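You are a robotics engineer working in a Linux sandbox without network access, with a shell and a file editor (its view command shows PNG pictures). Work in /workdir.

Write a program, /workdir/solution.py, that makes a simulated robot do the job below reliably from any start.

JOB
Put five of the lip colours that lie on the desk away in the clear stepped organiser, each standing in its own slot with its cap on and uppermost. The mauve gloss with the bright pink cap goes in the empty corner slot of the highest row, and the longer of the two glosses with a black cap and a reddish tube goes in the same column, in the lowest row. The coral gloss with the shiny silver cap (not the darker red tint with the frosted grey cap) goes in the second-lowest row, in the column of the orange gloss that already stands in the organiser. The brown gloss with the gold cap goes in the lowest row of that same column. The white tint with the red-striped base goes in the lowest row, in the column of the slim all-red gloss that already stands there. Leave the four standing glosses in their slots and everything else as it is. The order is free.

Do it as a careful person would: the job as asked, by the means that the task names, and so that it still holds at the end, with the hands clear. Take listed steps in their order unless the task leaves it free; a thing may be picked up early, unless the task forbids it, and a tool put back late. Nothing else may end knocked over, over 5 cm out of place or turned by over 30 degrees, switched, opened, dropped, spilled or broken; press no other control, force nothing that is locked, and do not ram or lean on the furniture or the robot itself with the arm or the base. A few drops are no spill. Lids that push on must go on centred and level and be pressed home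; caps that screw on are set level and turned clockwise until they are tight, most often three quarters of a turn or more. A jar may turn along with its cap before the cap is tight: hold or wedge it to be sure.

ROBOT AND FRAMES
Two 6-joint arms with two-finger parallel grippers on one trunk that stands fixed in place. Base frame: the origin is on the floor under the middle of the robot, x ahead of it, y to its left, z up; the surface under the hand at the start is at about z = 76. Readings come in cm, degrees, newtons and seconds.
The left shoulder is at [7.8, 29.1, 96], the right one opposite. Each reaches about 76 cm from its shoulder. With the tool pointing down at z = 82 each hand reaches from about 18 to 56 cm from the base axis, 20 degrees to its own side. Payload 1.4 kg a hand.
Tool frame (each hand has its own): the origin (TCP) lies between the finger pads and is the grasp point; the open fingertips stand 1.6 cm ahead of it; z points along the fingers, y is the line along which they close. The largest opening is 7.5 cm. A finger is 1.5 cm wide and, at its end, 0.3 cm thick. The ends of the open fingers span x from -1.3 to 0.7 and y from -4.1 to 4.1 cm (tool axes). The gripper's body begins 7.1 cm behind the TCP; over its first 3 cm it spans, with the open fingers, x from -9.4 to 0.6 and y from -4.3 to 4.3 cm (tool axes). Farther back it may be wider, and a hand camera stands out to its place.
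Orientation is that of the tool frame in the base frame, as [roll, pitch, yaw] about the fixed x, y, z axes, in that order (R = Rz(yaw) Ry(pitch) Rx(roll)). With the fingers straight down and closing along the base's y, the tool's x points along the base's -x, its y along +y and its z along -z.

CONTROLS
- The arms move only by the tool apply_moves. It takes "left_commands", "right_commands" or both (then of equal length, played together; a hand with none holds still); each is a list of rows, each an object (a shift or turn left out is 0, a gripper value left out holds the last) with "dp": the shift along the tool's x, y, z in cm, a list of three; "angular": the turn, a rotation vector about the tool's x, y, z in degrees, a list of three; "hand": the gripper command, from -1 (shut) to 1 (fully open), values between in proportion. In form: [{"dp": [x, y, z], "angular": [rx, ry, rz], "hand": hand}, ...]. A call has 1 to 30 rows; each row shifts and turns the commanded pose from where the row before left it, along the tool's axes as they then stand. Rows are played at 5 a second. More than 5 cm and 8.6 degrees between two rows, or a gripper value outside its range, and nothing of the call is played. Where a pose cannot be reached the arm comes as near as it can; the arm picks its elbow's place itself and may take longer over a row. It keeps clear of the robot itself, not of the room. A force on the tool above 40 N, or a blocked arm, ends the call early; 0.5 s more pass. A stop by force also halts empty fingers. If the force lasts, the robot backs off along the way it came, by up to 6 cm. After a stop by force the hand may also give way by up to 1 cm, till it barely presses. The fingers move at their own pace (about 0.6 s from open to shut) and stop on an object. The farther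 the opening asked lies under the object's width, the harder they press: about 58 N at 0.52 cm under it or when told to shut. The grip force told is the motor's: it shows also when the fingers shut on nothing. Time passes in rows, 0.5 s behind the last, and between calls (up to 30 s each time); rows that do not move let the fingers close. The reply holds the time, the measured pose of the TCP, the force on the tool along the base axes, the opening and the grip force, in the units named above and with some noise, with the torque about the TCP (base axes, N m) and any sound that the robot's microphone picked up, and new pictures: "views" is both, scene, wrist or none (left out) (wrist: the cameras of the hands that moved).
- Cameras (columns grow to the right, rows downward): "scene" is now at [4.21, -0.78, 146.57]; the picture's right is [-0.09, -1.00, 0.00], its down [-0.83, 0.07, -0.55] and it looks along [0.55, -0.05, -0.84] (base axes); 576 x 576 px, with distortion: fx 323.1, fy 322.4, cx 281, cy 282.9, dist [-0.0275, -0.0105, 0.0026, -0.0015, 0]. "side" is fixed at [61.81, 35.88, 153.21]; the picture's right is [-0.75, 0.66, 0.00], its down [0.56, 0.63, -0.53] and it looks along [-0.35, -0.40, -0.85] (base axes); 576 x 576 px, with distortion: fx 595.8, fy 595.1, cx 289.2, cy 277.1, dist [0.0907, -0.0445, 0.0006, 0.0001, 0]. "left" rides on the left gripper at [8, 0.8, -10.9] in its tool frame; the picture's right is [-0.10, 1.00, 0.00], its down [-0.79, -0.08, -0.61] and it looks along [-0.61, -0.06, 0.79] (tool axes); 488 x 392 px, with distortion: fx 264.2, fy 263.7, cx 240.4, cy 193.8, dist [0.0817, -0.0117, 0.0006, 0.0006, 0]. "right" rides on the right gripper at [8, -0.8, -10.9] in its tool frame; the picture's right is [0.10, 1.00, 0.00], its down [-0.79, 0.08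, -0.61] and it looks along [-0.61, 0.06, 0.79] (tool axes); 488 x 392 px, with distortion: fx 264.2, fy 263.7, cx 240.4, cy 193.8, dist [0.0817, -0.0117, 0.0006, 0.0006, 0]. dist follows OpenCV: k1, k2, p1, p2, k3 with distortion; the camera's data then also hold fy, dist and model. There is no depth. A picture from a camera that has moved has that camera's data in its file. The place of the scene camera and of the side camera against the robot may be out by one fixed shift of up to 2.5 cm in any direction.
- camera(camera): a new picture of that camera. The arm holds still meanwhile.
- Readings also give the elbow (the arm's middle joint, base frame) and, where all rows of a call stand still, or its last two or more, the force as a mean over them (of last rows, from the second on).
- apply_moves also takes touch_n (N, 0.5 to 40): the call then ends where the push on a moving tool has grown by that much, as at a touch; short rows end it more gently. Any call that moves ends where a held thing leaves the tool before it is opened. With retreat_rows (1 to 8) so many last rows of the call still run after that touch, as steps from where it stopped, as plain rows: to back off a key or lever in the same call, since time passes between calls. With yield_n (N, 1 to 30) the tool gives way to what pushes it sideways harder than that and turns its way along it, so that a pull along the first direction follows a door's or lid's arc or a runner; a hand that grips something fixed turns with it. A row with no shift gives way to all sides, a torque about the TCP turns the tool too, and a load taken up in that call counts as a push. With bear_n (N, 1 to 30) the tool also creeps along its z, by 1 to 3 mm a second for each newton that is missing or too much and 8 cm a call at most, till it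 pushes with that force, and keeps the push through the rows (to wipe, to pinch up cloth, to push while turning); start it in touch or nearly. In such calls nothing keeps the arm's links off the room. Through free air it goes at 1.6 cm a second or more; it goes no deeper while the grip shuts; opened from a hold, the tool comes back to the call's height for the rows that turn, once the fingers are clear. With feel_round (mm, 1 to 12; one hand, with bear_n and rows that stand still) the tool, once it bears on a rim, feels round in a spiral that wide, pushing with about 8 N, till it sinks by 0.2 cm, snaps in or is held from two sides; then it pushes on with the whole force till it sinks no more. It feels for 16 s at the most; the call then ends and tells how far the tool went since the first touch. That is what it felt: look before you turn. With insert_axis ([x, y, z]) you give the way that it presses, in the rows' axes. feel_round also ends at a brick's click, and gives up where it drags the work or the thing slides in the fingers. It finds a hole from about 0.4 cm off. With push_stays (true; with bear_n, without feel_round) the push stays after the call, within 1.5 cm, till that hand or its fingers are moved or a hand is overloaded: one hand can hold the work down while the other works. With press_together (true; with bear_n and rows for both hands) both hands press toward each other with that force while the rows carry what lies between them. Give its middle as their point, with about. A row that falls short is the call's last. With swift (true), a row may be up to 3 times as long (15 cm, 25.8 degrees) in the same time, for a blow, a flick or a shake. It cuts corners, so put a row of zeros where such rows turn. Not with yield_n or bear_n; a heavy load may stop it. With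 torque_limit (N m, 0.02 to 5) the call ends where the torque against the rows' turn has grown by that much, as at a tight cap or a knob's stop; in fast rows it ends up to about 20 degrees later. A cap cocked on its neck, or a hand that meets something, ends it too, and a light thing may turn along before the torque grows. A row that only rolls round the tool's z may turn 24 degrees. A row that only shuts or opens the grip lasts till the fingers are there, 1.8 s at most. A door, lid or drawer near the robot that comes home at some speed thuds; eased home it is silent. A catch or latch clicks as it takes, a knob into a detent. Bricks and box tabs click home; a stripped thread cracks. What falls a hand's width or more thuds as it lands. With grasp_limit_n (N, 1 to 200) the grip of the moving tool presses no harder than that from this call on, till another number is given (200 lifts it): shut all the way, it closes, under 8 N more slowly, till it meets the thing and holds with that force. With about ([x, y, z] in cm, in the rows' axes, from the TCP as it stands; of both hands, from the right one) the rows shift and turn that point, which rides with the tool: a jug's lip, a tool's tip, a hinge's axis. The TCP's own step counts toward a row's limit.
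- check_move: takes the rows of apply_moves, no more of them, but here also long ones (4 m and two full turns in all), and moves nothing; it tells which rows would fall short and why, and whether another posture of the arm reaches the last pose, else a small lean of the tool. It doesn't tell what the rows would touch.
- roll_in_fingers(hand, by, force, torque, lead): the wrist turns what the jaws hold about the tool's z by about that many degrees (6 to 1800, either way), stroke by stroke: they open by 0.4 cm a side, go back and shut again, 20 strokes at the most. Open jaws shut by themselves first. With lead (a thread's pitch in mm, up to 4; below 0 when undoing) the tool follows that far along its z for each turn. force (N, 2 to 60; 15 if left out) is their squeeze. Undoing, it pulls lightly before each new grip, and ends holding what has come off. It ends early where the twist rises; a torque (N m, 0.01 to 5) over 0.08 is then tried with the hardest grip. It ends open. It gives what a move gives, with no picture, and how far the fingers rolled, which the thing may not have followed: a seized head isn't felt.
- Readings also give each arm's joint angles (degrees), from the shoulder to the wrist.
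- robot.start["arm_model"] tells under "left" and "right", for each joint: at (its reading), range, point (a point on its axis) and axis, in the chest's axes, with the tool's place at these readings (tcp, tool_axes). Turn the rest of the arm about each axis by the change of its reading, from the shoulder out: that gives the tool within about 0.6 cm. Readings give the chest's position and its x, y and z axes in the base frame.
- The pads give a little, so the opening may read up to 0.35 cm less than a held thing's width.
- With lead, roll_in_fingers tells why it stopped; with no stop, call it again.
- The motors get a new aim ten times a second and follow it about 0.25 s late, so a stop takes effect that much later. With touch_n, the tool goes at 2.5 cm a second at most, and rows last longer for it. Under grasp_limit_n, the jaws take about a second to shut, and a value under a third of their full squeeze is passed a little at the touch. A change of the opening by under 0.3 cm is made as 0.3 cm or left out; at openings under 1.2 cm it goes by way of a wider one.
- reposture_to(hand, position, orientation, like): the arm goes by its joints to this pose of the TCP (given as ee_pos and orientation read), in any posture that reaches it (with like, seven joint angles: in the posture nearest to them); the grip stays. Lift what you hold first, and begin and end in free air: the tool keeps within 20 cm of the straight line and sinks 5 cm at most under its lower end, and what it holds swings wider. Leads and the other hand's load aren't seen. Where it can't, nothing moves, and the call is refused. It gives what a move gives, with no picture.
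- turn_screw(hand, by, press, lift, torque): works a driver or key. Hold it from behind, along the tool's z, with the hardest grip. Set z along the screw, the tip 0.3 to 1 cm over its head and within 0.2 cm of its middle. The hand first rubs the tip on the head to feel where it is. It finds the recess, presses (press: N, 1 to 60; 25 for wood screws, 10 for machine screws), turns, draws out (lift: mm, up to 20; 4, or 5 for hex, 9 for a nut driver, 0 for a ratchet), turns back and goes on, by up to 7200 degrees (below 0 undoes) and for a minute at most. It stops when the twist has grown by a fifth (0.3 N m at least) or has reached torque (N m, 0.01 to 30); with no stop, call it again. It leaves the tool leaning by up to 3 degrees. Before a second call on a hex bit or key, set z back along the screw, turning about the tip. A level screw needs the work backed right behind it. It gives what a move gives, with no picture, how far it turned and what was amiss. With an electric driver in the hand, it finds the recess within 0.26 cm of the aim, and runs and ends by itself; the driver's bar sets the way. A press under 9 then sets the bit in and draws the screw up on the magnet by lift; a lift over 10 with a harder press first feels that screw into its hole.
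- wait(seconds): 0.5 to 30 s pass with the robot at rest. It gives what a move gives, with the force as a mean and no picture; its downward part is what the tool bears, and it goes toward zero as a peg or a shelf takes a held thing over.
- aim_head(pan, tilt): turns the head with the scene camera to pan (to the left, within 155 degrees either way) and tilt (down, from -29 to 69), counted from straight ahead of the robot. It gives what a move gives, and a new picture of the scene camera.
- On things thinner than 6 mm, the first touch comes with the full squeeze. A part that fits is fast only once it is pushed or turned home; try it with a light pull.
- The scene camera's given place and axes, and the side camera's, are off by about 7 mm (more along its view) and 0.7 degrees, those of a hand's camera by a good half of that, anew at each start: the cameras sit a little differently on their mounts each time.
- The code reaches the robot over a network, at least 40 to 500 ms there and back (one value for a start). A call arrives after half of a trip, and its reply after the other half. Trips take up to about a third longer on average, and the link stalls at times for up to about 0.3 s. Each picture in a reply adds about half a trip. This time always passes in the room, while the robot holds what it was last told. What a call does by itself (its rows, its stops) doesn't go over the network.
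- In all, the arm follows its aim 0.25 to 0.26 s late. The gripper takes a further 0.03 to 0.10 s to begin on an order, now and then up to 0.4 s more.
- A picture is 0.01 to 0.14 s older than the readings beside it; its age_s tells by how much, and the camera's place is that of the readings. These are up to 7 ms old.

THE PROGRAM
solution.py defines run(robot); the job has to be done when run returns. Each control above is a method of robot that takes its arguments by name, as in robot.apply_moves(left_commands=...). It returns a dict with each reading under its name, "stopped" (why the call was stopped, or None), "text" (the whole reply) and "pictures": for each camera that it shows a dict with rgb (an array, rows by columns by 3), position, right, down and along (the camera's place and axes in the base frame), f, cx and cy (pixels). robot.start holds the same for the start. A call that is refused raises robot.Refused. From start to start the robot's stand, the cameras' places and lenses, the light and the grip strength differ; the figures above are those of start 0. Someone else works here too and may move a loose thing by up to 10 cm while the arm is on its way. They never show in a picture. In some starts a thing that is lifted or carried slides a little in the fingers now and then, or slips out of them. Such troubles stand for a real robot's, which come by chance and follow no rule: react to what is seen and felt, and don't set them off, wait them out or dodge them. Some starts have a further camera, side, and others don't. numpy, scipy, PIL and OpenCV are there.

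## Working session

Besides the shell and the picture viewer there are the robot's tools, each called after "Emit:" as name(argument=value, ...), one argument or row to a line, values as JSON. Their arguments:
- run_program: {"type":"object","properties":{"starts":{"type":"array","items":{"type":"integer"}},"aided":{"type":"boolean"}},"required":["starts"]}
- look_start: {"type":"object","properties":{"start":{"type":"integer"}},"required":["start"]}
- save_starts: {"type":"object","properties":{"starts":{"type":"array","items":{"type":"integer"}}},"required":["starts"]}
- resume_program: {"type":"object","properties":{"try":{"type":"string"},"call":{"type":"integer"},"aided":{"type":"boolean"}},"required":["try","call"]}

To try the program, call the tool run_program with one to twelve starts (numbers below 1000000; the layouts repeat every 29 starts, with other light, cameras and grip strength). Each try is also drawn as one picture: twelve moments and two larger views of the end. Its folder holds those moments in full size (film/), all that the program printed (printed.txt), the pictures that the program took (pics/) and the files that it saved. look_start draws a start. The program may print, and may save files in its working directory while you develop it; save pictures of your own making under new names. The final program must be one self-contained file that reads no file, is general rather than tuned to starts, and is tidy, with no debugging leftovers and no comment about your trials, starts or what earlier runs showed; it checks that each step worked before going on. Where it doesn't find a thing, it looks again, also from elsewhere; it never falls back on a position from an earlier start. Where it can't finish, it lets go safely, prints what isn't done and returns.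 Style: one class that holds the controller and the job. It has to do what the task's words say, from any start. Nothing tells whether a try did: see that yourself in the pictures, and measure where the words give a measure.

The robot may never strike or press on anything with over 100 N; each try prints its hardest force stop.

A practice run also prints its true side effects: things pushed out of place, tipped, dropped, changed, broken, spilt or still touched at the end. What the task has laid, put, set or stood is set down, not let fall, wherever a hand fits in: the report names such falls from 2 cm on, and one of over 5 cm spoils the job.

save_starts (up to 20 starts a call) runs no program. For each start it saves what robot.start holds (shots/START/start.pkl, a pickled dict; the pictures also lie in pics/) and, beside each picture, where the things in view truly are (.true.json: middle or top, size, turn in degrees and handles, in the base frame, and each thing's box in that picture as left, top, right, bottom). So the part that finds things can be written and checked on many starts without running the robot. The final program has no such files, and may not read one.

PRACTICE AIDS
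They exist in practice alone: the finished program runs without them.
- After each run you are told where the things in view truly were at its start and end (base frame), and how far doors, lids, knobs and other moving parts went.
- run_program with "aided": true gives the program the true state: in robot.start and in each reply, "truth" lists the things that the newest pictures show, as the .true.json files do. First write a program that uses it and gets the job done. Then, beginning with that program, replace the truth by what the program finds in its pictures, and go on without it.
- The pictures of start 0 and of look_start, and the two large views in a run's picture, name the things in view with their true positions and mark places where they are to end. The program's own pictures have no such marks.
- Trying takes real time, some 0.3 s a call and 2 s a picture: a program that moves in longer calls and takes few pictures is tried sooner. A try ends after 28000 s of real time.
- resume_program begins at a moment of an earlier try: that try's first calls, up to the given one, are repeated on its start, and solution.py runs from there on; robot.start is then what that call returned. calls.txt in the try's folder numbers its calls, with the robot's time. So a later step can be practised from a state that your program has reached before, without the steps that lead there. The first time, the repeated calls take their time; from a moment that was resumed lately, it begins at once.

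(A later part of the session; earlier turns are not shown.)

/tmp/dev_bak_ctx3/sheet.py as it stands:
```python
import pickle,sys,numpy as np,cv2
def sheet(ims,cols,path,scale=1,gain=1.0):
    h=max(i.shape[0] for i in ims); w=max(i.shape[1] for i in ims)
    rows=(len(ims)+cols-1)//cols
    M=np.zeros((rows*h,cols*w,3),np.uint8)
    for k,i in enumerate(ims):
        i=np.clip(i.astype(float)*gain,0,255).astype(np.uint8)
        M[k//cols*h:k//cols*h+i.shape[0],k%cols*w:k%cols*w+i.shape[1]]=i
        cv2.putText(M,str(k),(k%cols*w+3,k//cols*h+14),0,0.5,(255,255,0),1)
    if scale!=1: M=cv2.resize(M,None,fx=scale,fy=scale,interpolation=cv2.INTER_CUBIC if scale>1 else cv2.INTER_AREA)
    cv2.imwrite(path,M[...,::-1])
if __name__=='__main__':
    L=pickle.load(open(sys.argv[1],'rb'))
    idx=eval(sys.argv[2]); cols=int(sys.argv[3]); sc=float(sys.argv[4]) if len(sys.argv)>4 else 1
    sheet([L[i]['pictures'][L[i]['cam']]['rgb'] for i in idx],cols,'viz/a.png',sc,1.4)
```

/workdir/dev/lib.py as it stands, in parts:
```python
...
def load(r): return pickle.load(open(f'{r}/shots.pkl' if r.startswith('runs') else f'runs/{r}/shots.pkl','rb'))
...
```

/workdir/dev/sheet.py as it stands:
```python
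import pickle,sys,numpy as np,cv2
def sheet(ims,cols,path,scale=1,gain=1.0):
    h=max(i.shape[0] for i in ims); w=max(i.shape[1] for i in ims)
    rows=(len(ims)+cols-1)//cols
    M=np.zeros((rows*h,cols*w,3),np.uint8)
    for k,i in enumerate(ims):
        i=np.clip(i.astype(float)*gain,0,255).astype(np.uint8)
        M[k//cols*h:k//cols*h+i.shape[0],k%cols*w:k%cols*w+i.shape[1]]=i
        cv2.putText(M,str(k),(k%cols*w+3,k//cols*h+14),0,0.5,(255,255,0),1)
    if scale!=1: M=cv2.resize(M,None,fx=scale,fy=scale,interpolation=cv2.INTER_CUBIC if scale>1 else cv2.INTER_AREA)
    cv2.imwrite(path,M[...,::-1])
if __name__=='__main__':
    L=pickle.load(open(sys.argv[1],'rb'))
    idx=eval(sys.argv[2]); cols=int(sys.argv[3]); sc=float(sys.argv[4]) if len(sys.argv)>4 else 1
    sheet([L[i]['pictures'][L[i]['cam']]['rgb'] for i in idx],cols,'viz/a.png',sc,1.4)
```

```bash
cd /workdir && sed -n '112,172p' runs/020_start83020/log.txt | grep -v "reg " | cut -c1-150; echo ....; sed -n '252,268p' runs/020_start83020/log.txt | grep -v "reg " | cut -c1-150; echo; sed -n '112,125p' runs/020_start83020/log.txt | grep "reg " | sed 's/.*rack/rack/' | cut -c1-170
```

```text
#157 t246 l n3  [31.97, 29.7, 80.19] F [0.3, -0.7, 0.5] o 7.49 0.0  
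  pic32 spot left e 0.61 [29.8  27.19 76.85] yaw 50 err [-1.28 -0.09 -1.1  -0.24]
#160 t249 l n2  [31.94, 29.69, 80.17] F [-2.4, -0.8, 1.7] o 3.46 0.0  
#161 t250 l n3  [31.86, 29.66, 77.95] F [0.2, -0.7, 1.0] o 3.46 0.1  
  settled [0.06 0.08 0.08] [ 0.25 -0.1   0.02]
#162 t254 l n14 {'bear_n': 2} [31.61, 29.61, 77.07] F [-1.7, -0.5, 5.7] o 3.46 0.3  
#163 t256 l n6 {'bear_n': 2} [31.61, 29.59, 77.06] F [-2.2, -0.6, 6.2] o 3.46 0.1  
  touch: tips at [76.7  76.73 76.04 76.07] desk 76.05
#164 t257 l n2 {'grasp_limit_n': 45} [31.53, 29.66, 77.04] F [-1.8, -0.1, 6.5] o 1.5 49.6  
#165 t260 l n7  [31.42, 29.65, 81.41] F [1.5, -0.2, -2.8] o 1.5 50.4  
#166 t264 l n16  [54.75, 14.54, 93.18] F [1.2, 0.7, 2.4] o 1.5 50.1  
#169 t267 l n6  [59.26, 12.88, 90.24] F [-8.6, 2.9, -0.2] o 1.5 49.7  
  held e [0.56 0.54] [ 5.67  0.05  5.14 -2.47 -0.05 -0.67] moved [0.01 0.05 0.07] turn 0.5 miss [-1.1   0.45  5.26] lean [ 0.32 -0.66] err [-0.13 -0. 
#174 t273 l n2  [59.28, 12.85, 90.27] F [-5.0, 1.3, 0.3] o 1.5 50.1  
#175 t274 l n2  [59.28, 12.84, 90.27] F [-3.8, 1.2, 0.1] o 1.5 50.4  
#176 t275 l n2  [59.29, 12.84, 90.28] F [-4.1, 2.0, -0.5] o 1.5 50.1  
#177 t276 l n2  [59.29, 12.83, 90.28] F [-3.6, 1.4, -0.2] o 1.5 50.2  
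  settled [-1.06  0.44 -0.11] [-0.24  0.4   0.48]
  held e [0.56 0.53] [ 5.68  0.04  5.13 -2.48 -0.05 -0.64] moved [ 0.01 -0.01 -0.01] turn 0.2 miss [-1.07  0.4   5.25] lean [ 0.46 -0.65] err [ 0.04  
#182 t282 l n2  [59.29, 12.8, 90.26] F [-4.1, 1.2, -0.5] o 1.5 50.1  
#183 t283 l n2  [59.29, 12.79, 90.26] F [-3.5, 1.3, 0.4] o 1.5 50.2  
#184 t284 l n2  [59.29, 12.79, 90.27] F [-4.0, 1.8, -0.5] o 1.5 50.0  
#185 t285 l n2  [59.3, 12.79, 90.27] F [-4.0, 1.3, -0.5] o 1.5 49.4  
  settled [-1.03  0.41 -0.13] [-0.34  0.63  0.44]
  held e [0.56 0.53] [ 5.67  0.03  5.12 -2.48 -0.05 -0.66] moved [-0.01 -0.01 -0.01] turn -0.1 miss [-1.04  0.34  5.28] lean [ 0.35 -0.61] err [-0.17 
#190 t291 l n2  [59.31, 12.77, 90.27] F [-2.9, 1.6, 0.2] o 1.5 50.1  
#191 t292 l n2  [59.31, 12.76, 90.27] F [-3.6, 1.1, 0.6] o 1.5 50.0  
#192 t293 l n2  [59.32, 12.76, 90.28] F [-3.5, 1.3, 0.1] o 1.5 50.0  
#193 t294 l n2  [59.32, 12.76, 90.28] F [-3.5, 1.8, -0.3] o 1.5 50.1  
  settled [-1.03  0.35 -0.1 ] [-0.16  0.51  0.48]
  held e [0.56 0.52] [ 5.62  0.03  5.11 -2.53 -0.06 -0.68] moved [-0.05 -0.   -0.02] turn 0.0 miss [-1.01  0.31  5.34] lean [ 0.33 -0.67] err [-0.14  
#198 t300 l n2  [59.33, 12.72, 90.3] F [-3.4, 0.9, -0.6] o 1.5 50.0  
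#199 t301 l n2  [59.33, 12.72, 90.3] F [-2.7, 0.5, 0.6] o 1.5 50.1  
#200 t302 l n2  [59.33, 12.72, 90.3] F [-3.2, 1.0, 0.2] o 1.5 50.5  
#201 t303 l n2  [59.33, 12.72, 90.3] F [-2.7, 1.5, 0.0] o 1.5 49.6  
  settled [-0.99  0.32 -0.05] [-0.2   0.51  0.53]

!!!!! setback the long gloss with the black cap would not line up with its slot #201
#202 t306 l n8  [53.72, 14.54, 92.09] F [4.2, -1.5, 0.1] o 1.5 50.0  
#203 t310 l n18  [32.17, 29.91, 80.11] F [-0.2, 0.1, 1.6] o 1.5 50.2  
#204 t311 l n3  [31.82, 29.6, 78.51] F [0.2, 0.1, 2.3] o 1.5 49.4  
  settled [ 0.16 -0.02  0.04] [ 0.25  0.19 -0.13]
#205 t315 l n14 {'bear_n': 2} [31.59, 29.49, 77.08] F [-3.1, -0.8, 4.1] o 1.5 49.5  
#206 t317 l n6 {'bear_n': 2} [31.59, 29.48, 77.07] F [-2.5, -1.0, 4.7] o 1.5 49.8  
  touch: tips at [76.75 76.77 76.07 76.1 ] desk 76.07
#207 t318 l n2  [31.54, 29.48, 77.06] F [-2.2, -1.1, 4.5] o 2.59 0.0  
#208 t320 l n5  [31.36, 29.41, 81.71] F [0.6, -0.3, -3.2] o 2.62 0.0  
#209 t321 l n2  [31.36, 29.45, 81.71] F [2.3, 0.6, -1.8] o 7.49 0.1  
#210 t324 l n10  [23.05, 40.61, 98.42] F [1.3, 0.3, 1.1] o 7.49 0.0  
#211 t325 r n2  [52.77, 5.8, 91.82] F [-6.7, -5.2, -0.8] o 7.49 0.2  
  in slot 0.07
....
#293 t457 l n14 {'bear_n': 2} [31.4, 28.86, 77.06] F [-2.2, 0.3, 6.6] o 3.36 0.7  
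#294 t459 l n6 {'bear_n': 2} [31.4, 28.86, 77.05] F [-2.2, -0.3, 5.6] o 3.36 0.4  
  touch: tips at [76.68 76.72 76.03 76.06] desk 76.07
#295 t461 l n2 {'grasp_limit_n': 45} [31.4, 28.84, 77.04] F [-1.1, 0.6, 5.6] o 1.5 50.1  
#296 t463 l n8  [31.25, 28.77, 81.56] F [1.7, 1.0, -2.7] o 1.5 49.9  
#297 t467 l n16  [54.7, 14.4, 92.96] F [-3.2, 1.7, 1.0] o 1.5 50.1  
#300 t471 l n6  [58.93, 12.77, 90.37] F [-3.9, 1.1, 1.3] o 1.5 49.6  
  held e [0.56 0.53] [ 5.47 -0.02  5.01 -2.64 -0.07 -0.84] moved [-0.17 -0.02 -0.01] turn 0.0 miss [-1.35  0.29  5.63] lean [-0.3  -0.32] err [-0.08  
#305 t478 l n3  [58.96, 12.74, 90.39] F [-4.6, 1.6, -0.6] o 1.5 50.0  
#306 t479 l n3  [58.96, 12.73, 90.4] F [-3.9, 2.0, -1.1] o 1.5 50.3  
#307 t480 l n3  [58.96, 12.73, 90.4] F [-3.6, 1.5, -0.7] o 1.5 49.8  
#308 t481 l n3  [58.96, 12.72, 90.4] F [-4.2, 2.5, -0.5] o 1.5 49.9  

!!!!! setback the left hand does not get to its place #308

rack [64.26  6.16 -1.24] 76.05 off [-0.78  0.47 -0.13  2.08 -1.71  1.98] sway [ 0.07 -0.07  0.04  0.02 -0.01 -0.01] 0.4s
rack [64.26  6.15 -1.23] 76.05 off [ 0.04  0.69 -0.69  2.88  1.76  0.75] sway [ 0.09  0.15  0.01  0.06 -0.04 -0.  ] 0.5s
```

```bash
cd /workdir && python - <<'E'
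exec(open('dev/lib.py').read())
S=load('020_start83020')['shots']
ims=[cv2.resize(np.asarray(S[i]['pic']['rgb'])[::-1,::-1],None,fx=1.4,fy=1.4) for i in (36,37)]
cv2.imwrite('viz/a.png',np.hstack(ims)[...,::-1])
r=S[37]['read']; print({k:v for k,v in r.items() if 'joint' in k or 'ee_pos' in k or 'orient' in k or 'elbow' in k})
E
```

```text
{'left_ee_pos': [59.28, 12.81, 90.26], 'left_orientation': [175.3, 56.1, 157.9], 'left_joint angles': [18.6, 31.7, 0.0, 98.4, -6.2, 91.8, -2.0], 'left_elbow': [21.0, 24.9, 118.5], 'right_ee_pos': [52.7, 5.63, 91.73], 'right_orientation': [179.6, 44.0, -131.1], 'right_joint angles': [35.3, 44.4, 0.0, 65.6, 27.0, 80.2, -9.9], 'right_elbow': [22.72, -18.2, 114.9]}
```

View /workdir/viz/a.png

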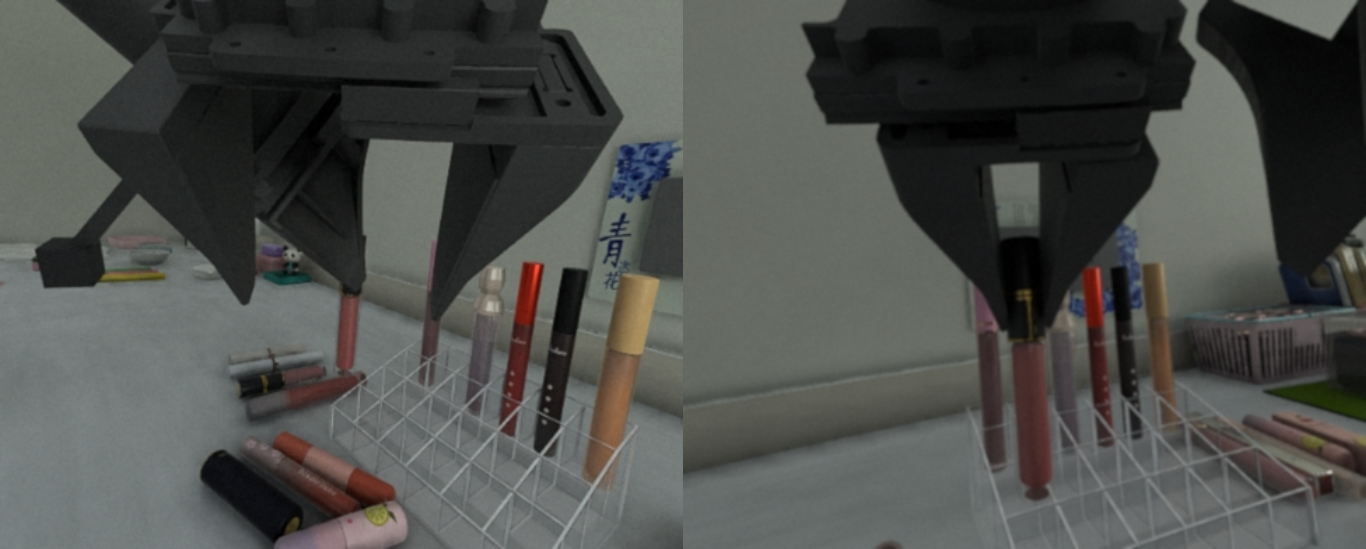

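```bash
cd /workdir && sed -n '168,174p' runs/020_start83020/calls.txt; cat > solution.py <<'E'
def run(robot):
    import numpy as np
    from scipy.spatial.transform import Rotation
    R = Rotation.from_euler('xyz', robot.start['left_orientation'], degrees=True).as_matrix()
    print(robot.start['left_ee_pos'], robot.start['right_ee_pos'])
    for d in ([0.3, -0.1, 0], [1.0, -0.4, 0], [2, 0, 0], [0, -1, 0], [0, 1, 0], [0, 0, -5], [1, -0.4, -5]):
        print(d, robot.check_move(left_commands=[{'dp': (R.T @ d).tolist()}])['text'][:170])
E
grep -n "left_ee_pos\|force" runs/019_start83020/calls.txt | head -3; ls runs/019_start83020/pics | awk -F_ '{print $1"_"$2}' | grep png | tr '\n' ' ' | cut -c1-1500
```

```text
168 265.1 s camera
169 267.4 s apply_moves
170 268.6 s wait
171 268.9 s camera
172 270.8 s wait
173 271.1 s camera
174 273.4 s apply_moves
000_left.png 000_right.png 000_scene.png 000_side.png 003_left.png 007_right.png 008_scene.png 012_left.png 016_left.png 019_left.png 023_left.png 028_right.png 032_right.png 036_right.png 040_right.png 041_scene.png 054_left.png 057_left.png 077_right.png 081_left.png 084_left.png 097_left.png 100_right.png 103_left.png 113_right.png 116_left.png 125_right.png 128_left.png 137_right.png 143_scene.png 155_left.png 159_left.png 176_right.png 180_left.png 183_left.png 193_left.png 196_right.png 200_left.png 206_right.png 208_left.png 215_right.png 217_left.png 223_right.png 226_left.png 243_right.png 246_scene.png 249_right.png 252_left.png 255_left.png 265_left.png 269_right.png 271_left.png 277_right.png 279_left.png 285_right.png 288_left.png 294_right.png 296_left.png 314_right.png 317_scene.png 320_right.png 323_left.png 326_left.png 336_left.png 339_right.png 341_left.png 348_right.png 351_left.png 357_right.png 359_left.png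 365_right.png 367_left.png 384_right.png 387_scene.png 390_right.png 393_left.png 396_left.png 406_left.png 409_right.png 411_left.png 417_right.png 419_left.png 425_right.png 427_left.png 434_right.png 436_left.png 443_right.png 445_left.png 457_right.png 459_left.png 469_right.png 474_scene.png 486_right.png 489_right.png 506_left.png 509_right.png 512_right.png 522_right.png 525_left.png 527_right.png 535_left.png 537_right.png 546_left.png 548_right.png 557_left.png 562_scene.png 574_right.png 577_right.png 593_left.png 596_right.png 599_right.png
```

Emit:
resume_program(
  try="020_start83020",
  call=174,
  aided=true,
)

```text
start 83020: the program ran to its end; ended at 275 s after 7 calls; force stops 0; side effects: lip blackcap2/cap is still touched; picture: runs/021_start83020/film.png
truly, at the start (base frame, cm): pink-cap lip gloss middle [37.6, 21.0, 76.7], turned -90.0 degrees; back row first slot top [68.6, 12.6, 78.7], turned -91.0 degrees; silver-cap lip gloss middle [36.2, -3.0, 76.8], turned -90.0 degrees; second row sixth slot top [63.3, 0.2, 77.1], turned -91.0 degrees; long red black-cap lip gloss middle [36.4, 13.0, 76.8], turned -90.0 degrees; front row first slot top [61.1, 12.7, 76.3], turned -91.0 degrees; red-striped lip tint middle [36.8, 5.0, 76.9], turned -90.0 degrees; front row fourth slot top [60.9, 5.2, 76.3], turned -91.0 degrees; gold-cap lip gloss middle [37.6, -11.0, 76.8], turned -90.0 degrees; front row sixth slot top [60.8, 0.2, 76.3], turned -91.0 degrees; long red black-cap lip gloss cap middle [38.9, 13.0, 76.8], turned -90.0 degrees; silver-cap lip gloss cap middle [38.9, -3.0, 76.8], turned -90.0 degrees; gold-cap lip gloss cap middle [39.8, -11.0, 76.8], turned -90.0 degrees; pink-cap lip gloss cap middle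 [40.5, 21.0, 76.7], turned -90.0 degrees; red-striped lip tint cap middle [39.7, 5.0, 76.9], turned -90.0 degrees; black lipstick middle [51.8, 13.5, 77.0], turned -166.0 degrees
truly, at the end (base frame, cm): pink-cap lip gloss middle [68.7, 12.5, 83.3], turned -98.0 degrees; back row first slot top [68.6, 12.6, 78.7], turned -91.0 degrees; silver-cap lip gloss middle [36.2, -3.0, 76.8], turned -90.0 degrees; second row sixth slot top [63.3, 0.2, 77.1], turned -91.0 degrees; long red black-cap lip gloss middle [60.1, 13.1, 85.0], turned -117.0 degrees; front row first slot top [61.1, 12.7, 76.3], turned -91.0 degrees; red-striped lip tint middle [36.8, 5.0, 76.9], turned -90.0 degrees; front row fourth slot top [60.9, 5.2, 76.3], turned -91.0 degrees; gold-cap lip gloss middle [37.6, -11.0, 76.8], turned -90.0 degrees; front row sixth slot top [60.8, 0.2, 76.3], turned -91.0 degrees; long red black-cap lip gloss cap middle [60.2, 13.1, 87.5], turned -117.0 degrees; pink-cap lip gloss cap middle [68.7, 12.5, 86.2], turned -98.0 degrees; tulip-top lip gloss cap middle [68.5, 7.6, 85.3], turned -90.0 degrees; tulip-top lip gloss middle [68.5, 7.6, 83.1], turned -90.0 degrees; slim red lip gloss cap middle [68.3, 5.0, 85.7], turned -86.0 degrees; coral and pink lip tint middle [57.0, 11.5, 76.8], turned -161.0 degrees
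truly, parts that move: teal hair claw jaw turns from 0 (shut) to 50 (open) degrees: -0 at the start, -0 to -0 on the way, -0 at the end; maroon hair claw jaw turns from 0 (shut) to 50 (open) degrees: -0 at the start, -0 to -0 on the way, -0 at the end
[59.26, 12.83, 90.26] [52.69, 5.62, 91.73]
[0.3, -0.1, 0] every row is in reach
[1.0, -0.4, 0] left hand would fall short: row 1 (row 1: the arm would meet the other arm; short by 1.1 cm and 0.0 degrees; no clear posture reaches the last pose from here; it does wit
[2, 0, 0] every row is in reach
[0, -1, 0] left hand would fall short: row 1 (row 1: the arm would meet the other arm; short by 1.0 cm and 0.0 degrees; no clear posture reaches the last pose from here; it does wit
[0, 1, 0] every row is in reach
[0, 0, -5] left hand would fall short: row 1 (row 1: the arm would meet the other arm; short by 4.9 cm and 0.0 degrees; no clear posture reaches the last pose from here; it does wit
[1, -0.4, -5] left hand would fall short: row 1 (row 1: the arm would meet the other arm; short by 5.1 cm and 0.0 degrees; no clear posture reaches the last pose from here; it does wit
```

```bash
cd /workdir && cp dev/final_v1.py solution.py; python - <<'E'
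import cv2,numpy as np
ims=[]
for n in ('425_right','434_right','443_right','445_left','457_right','459_left'):
    im=cv2.imread(f'runs/019_start83020/pics/{n}.png')[::-1,::-1].copy(); im=np.clip(im*1.5,0,255).astype(np.uint8)
    cv2.putText(im,n,(4,16),0,0.5,(0,255,255),1); ims.append(im)
cv2.imwrite('viz/a.png',np.vstack([np.hstack(ims[:3]),np.hstack(ims[3:])]))
E
awk '$1>=395 && $1<=432' runs/019_start83020/calls.txt | tr '\n' ';' | sed 's/apply_moves/m/g'
```

```text
395 607.3 s m;396 608.4 s m;397 609.7 s wait;398 610.0 s camera;399 611.8 s wait;400 612.0 s camera;401 614.5 s m;402 615.6 s m;403 616.8 s m;404 617.9 s m;405 619.1 s m;406 620.2 s m;407 621.2 s m;408 622.2 s m;409 623.2 s m;410 624.1 s m;411 625.4 s wait;412 625.7 s camera;413 627.6 s wait;414 627.9 s camera;415 630.1 s m;416 631.1 s m;417 632.1 s m;418 633.0 s m;419 634.0 s m;420 635.3 s m;421 638.7 s m;422 640.0 s wait;423 640.2 s camera;424 643.0 s m;425 644.5 s m;426 647.9 s m;427 652.7 s m;428 652.9 s camera;429 653.8 s check_move;430 654.0 s check_move;431 654.3 s check_move;432 654.6 s check_move;
```

View /workdir/viz/a.png

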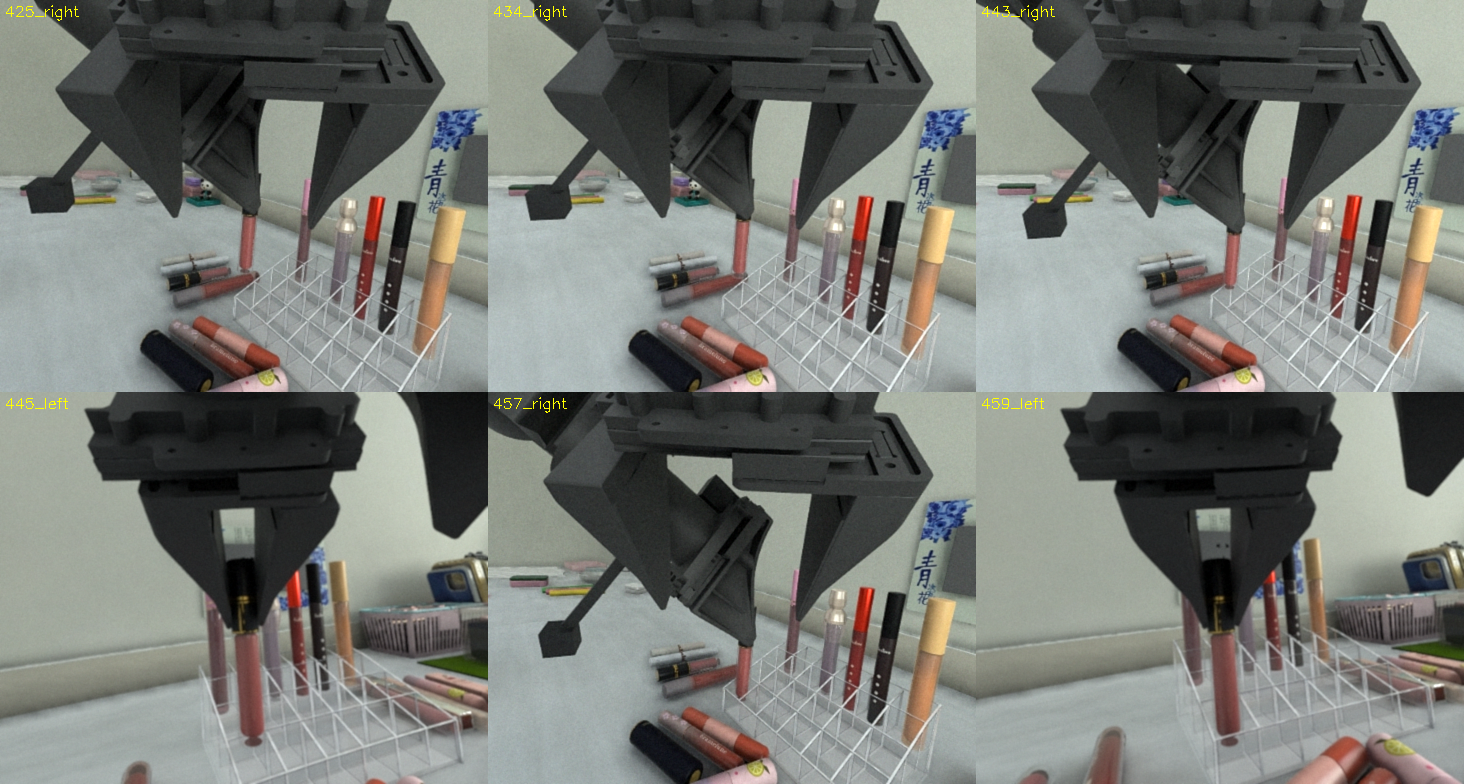

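```bash
cd /workdir && ls && cat dev/build.sh && wc -l dev/p*.py solution.py && diff solution.py dev/final_v1.py && echo same
```

```text
dev
pics
runs
shots
solution.py
start0
viz
#!/bin/bash
# usage: build.sh [final | dev [overrides-file]]
cd /workdir
cat dev/p1_geom.py dev/p2_rack.py dev/p3_tubes.py dev/p4_job.py > solution.py
cp solution.py dev/core.py
if [ "$1" != final ]; then
python - "$2" <<'P'
import sys
s=open('dev/devwrap.py').read()
open('solution.py','a').write(s.replace('#OVERRIDES',open(sys.argv[1]).read() if sys.argv[1] else ''))
P
fi
python -c "import ast;ast.parse(open('solution.py').read())" && wc -l solution.py
   288 dev/p1_geom.py
   136 dev/p2_rack.py
   200 dev/p3_tubes.py
   652 dev/p4_job.py
  1276 solution.py
  2552 total
same
```

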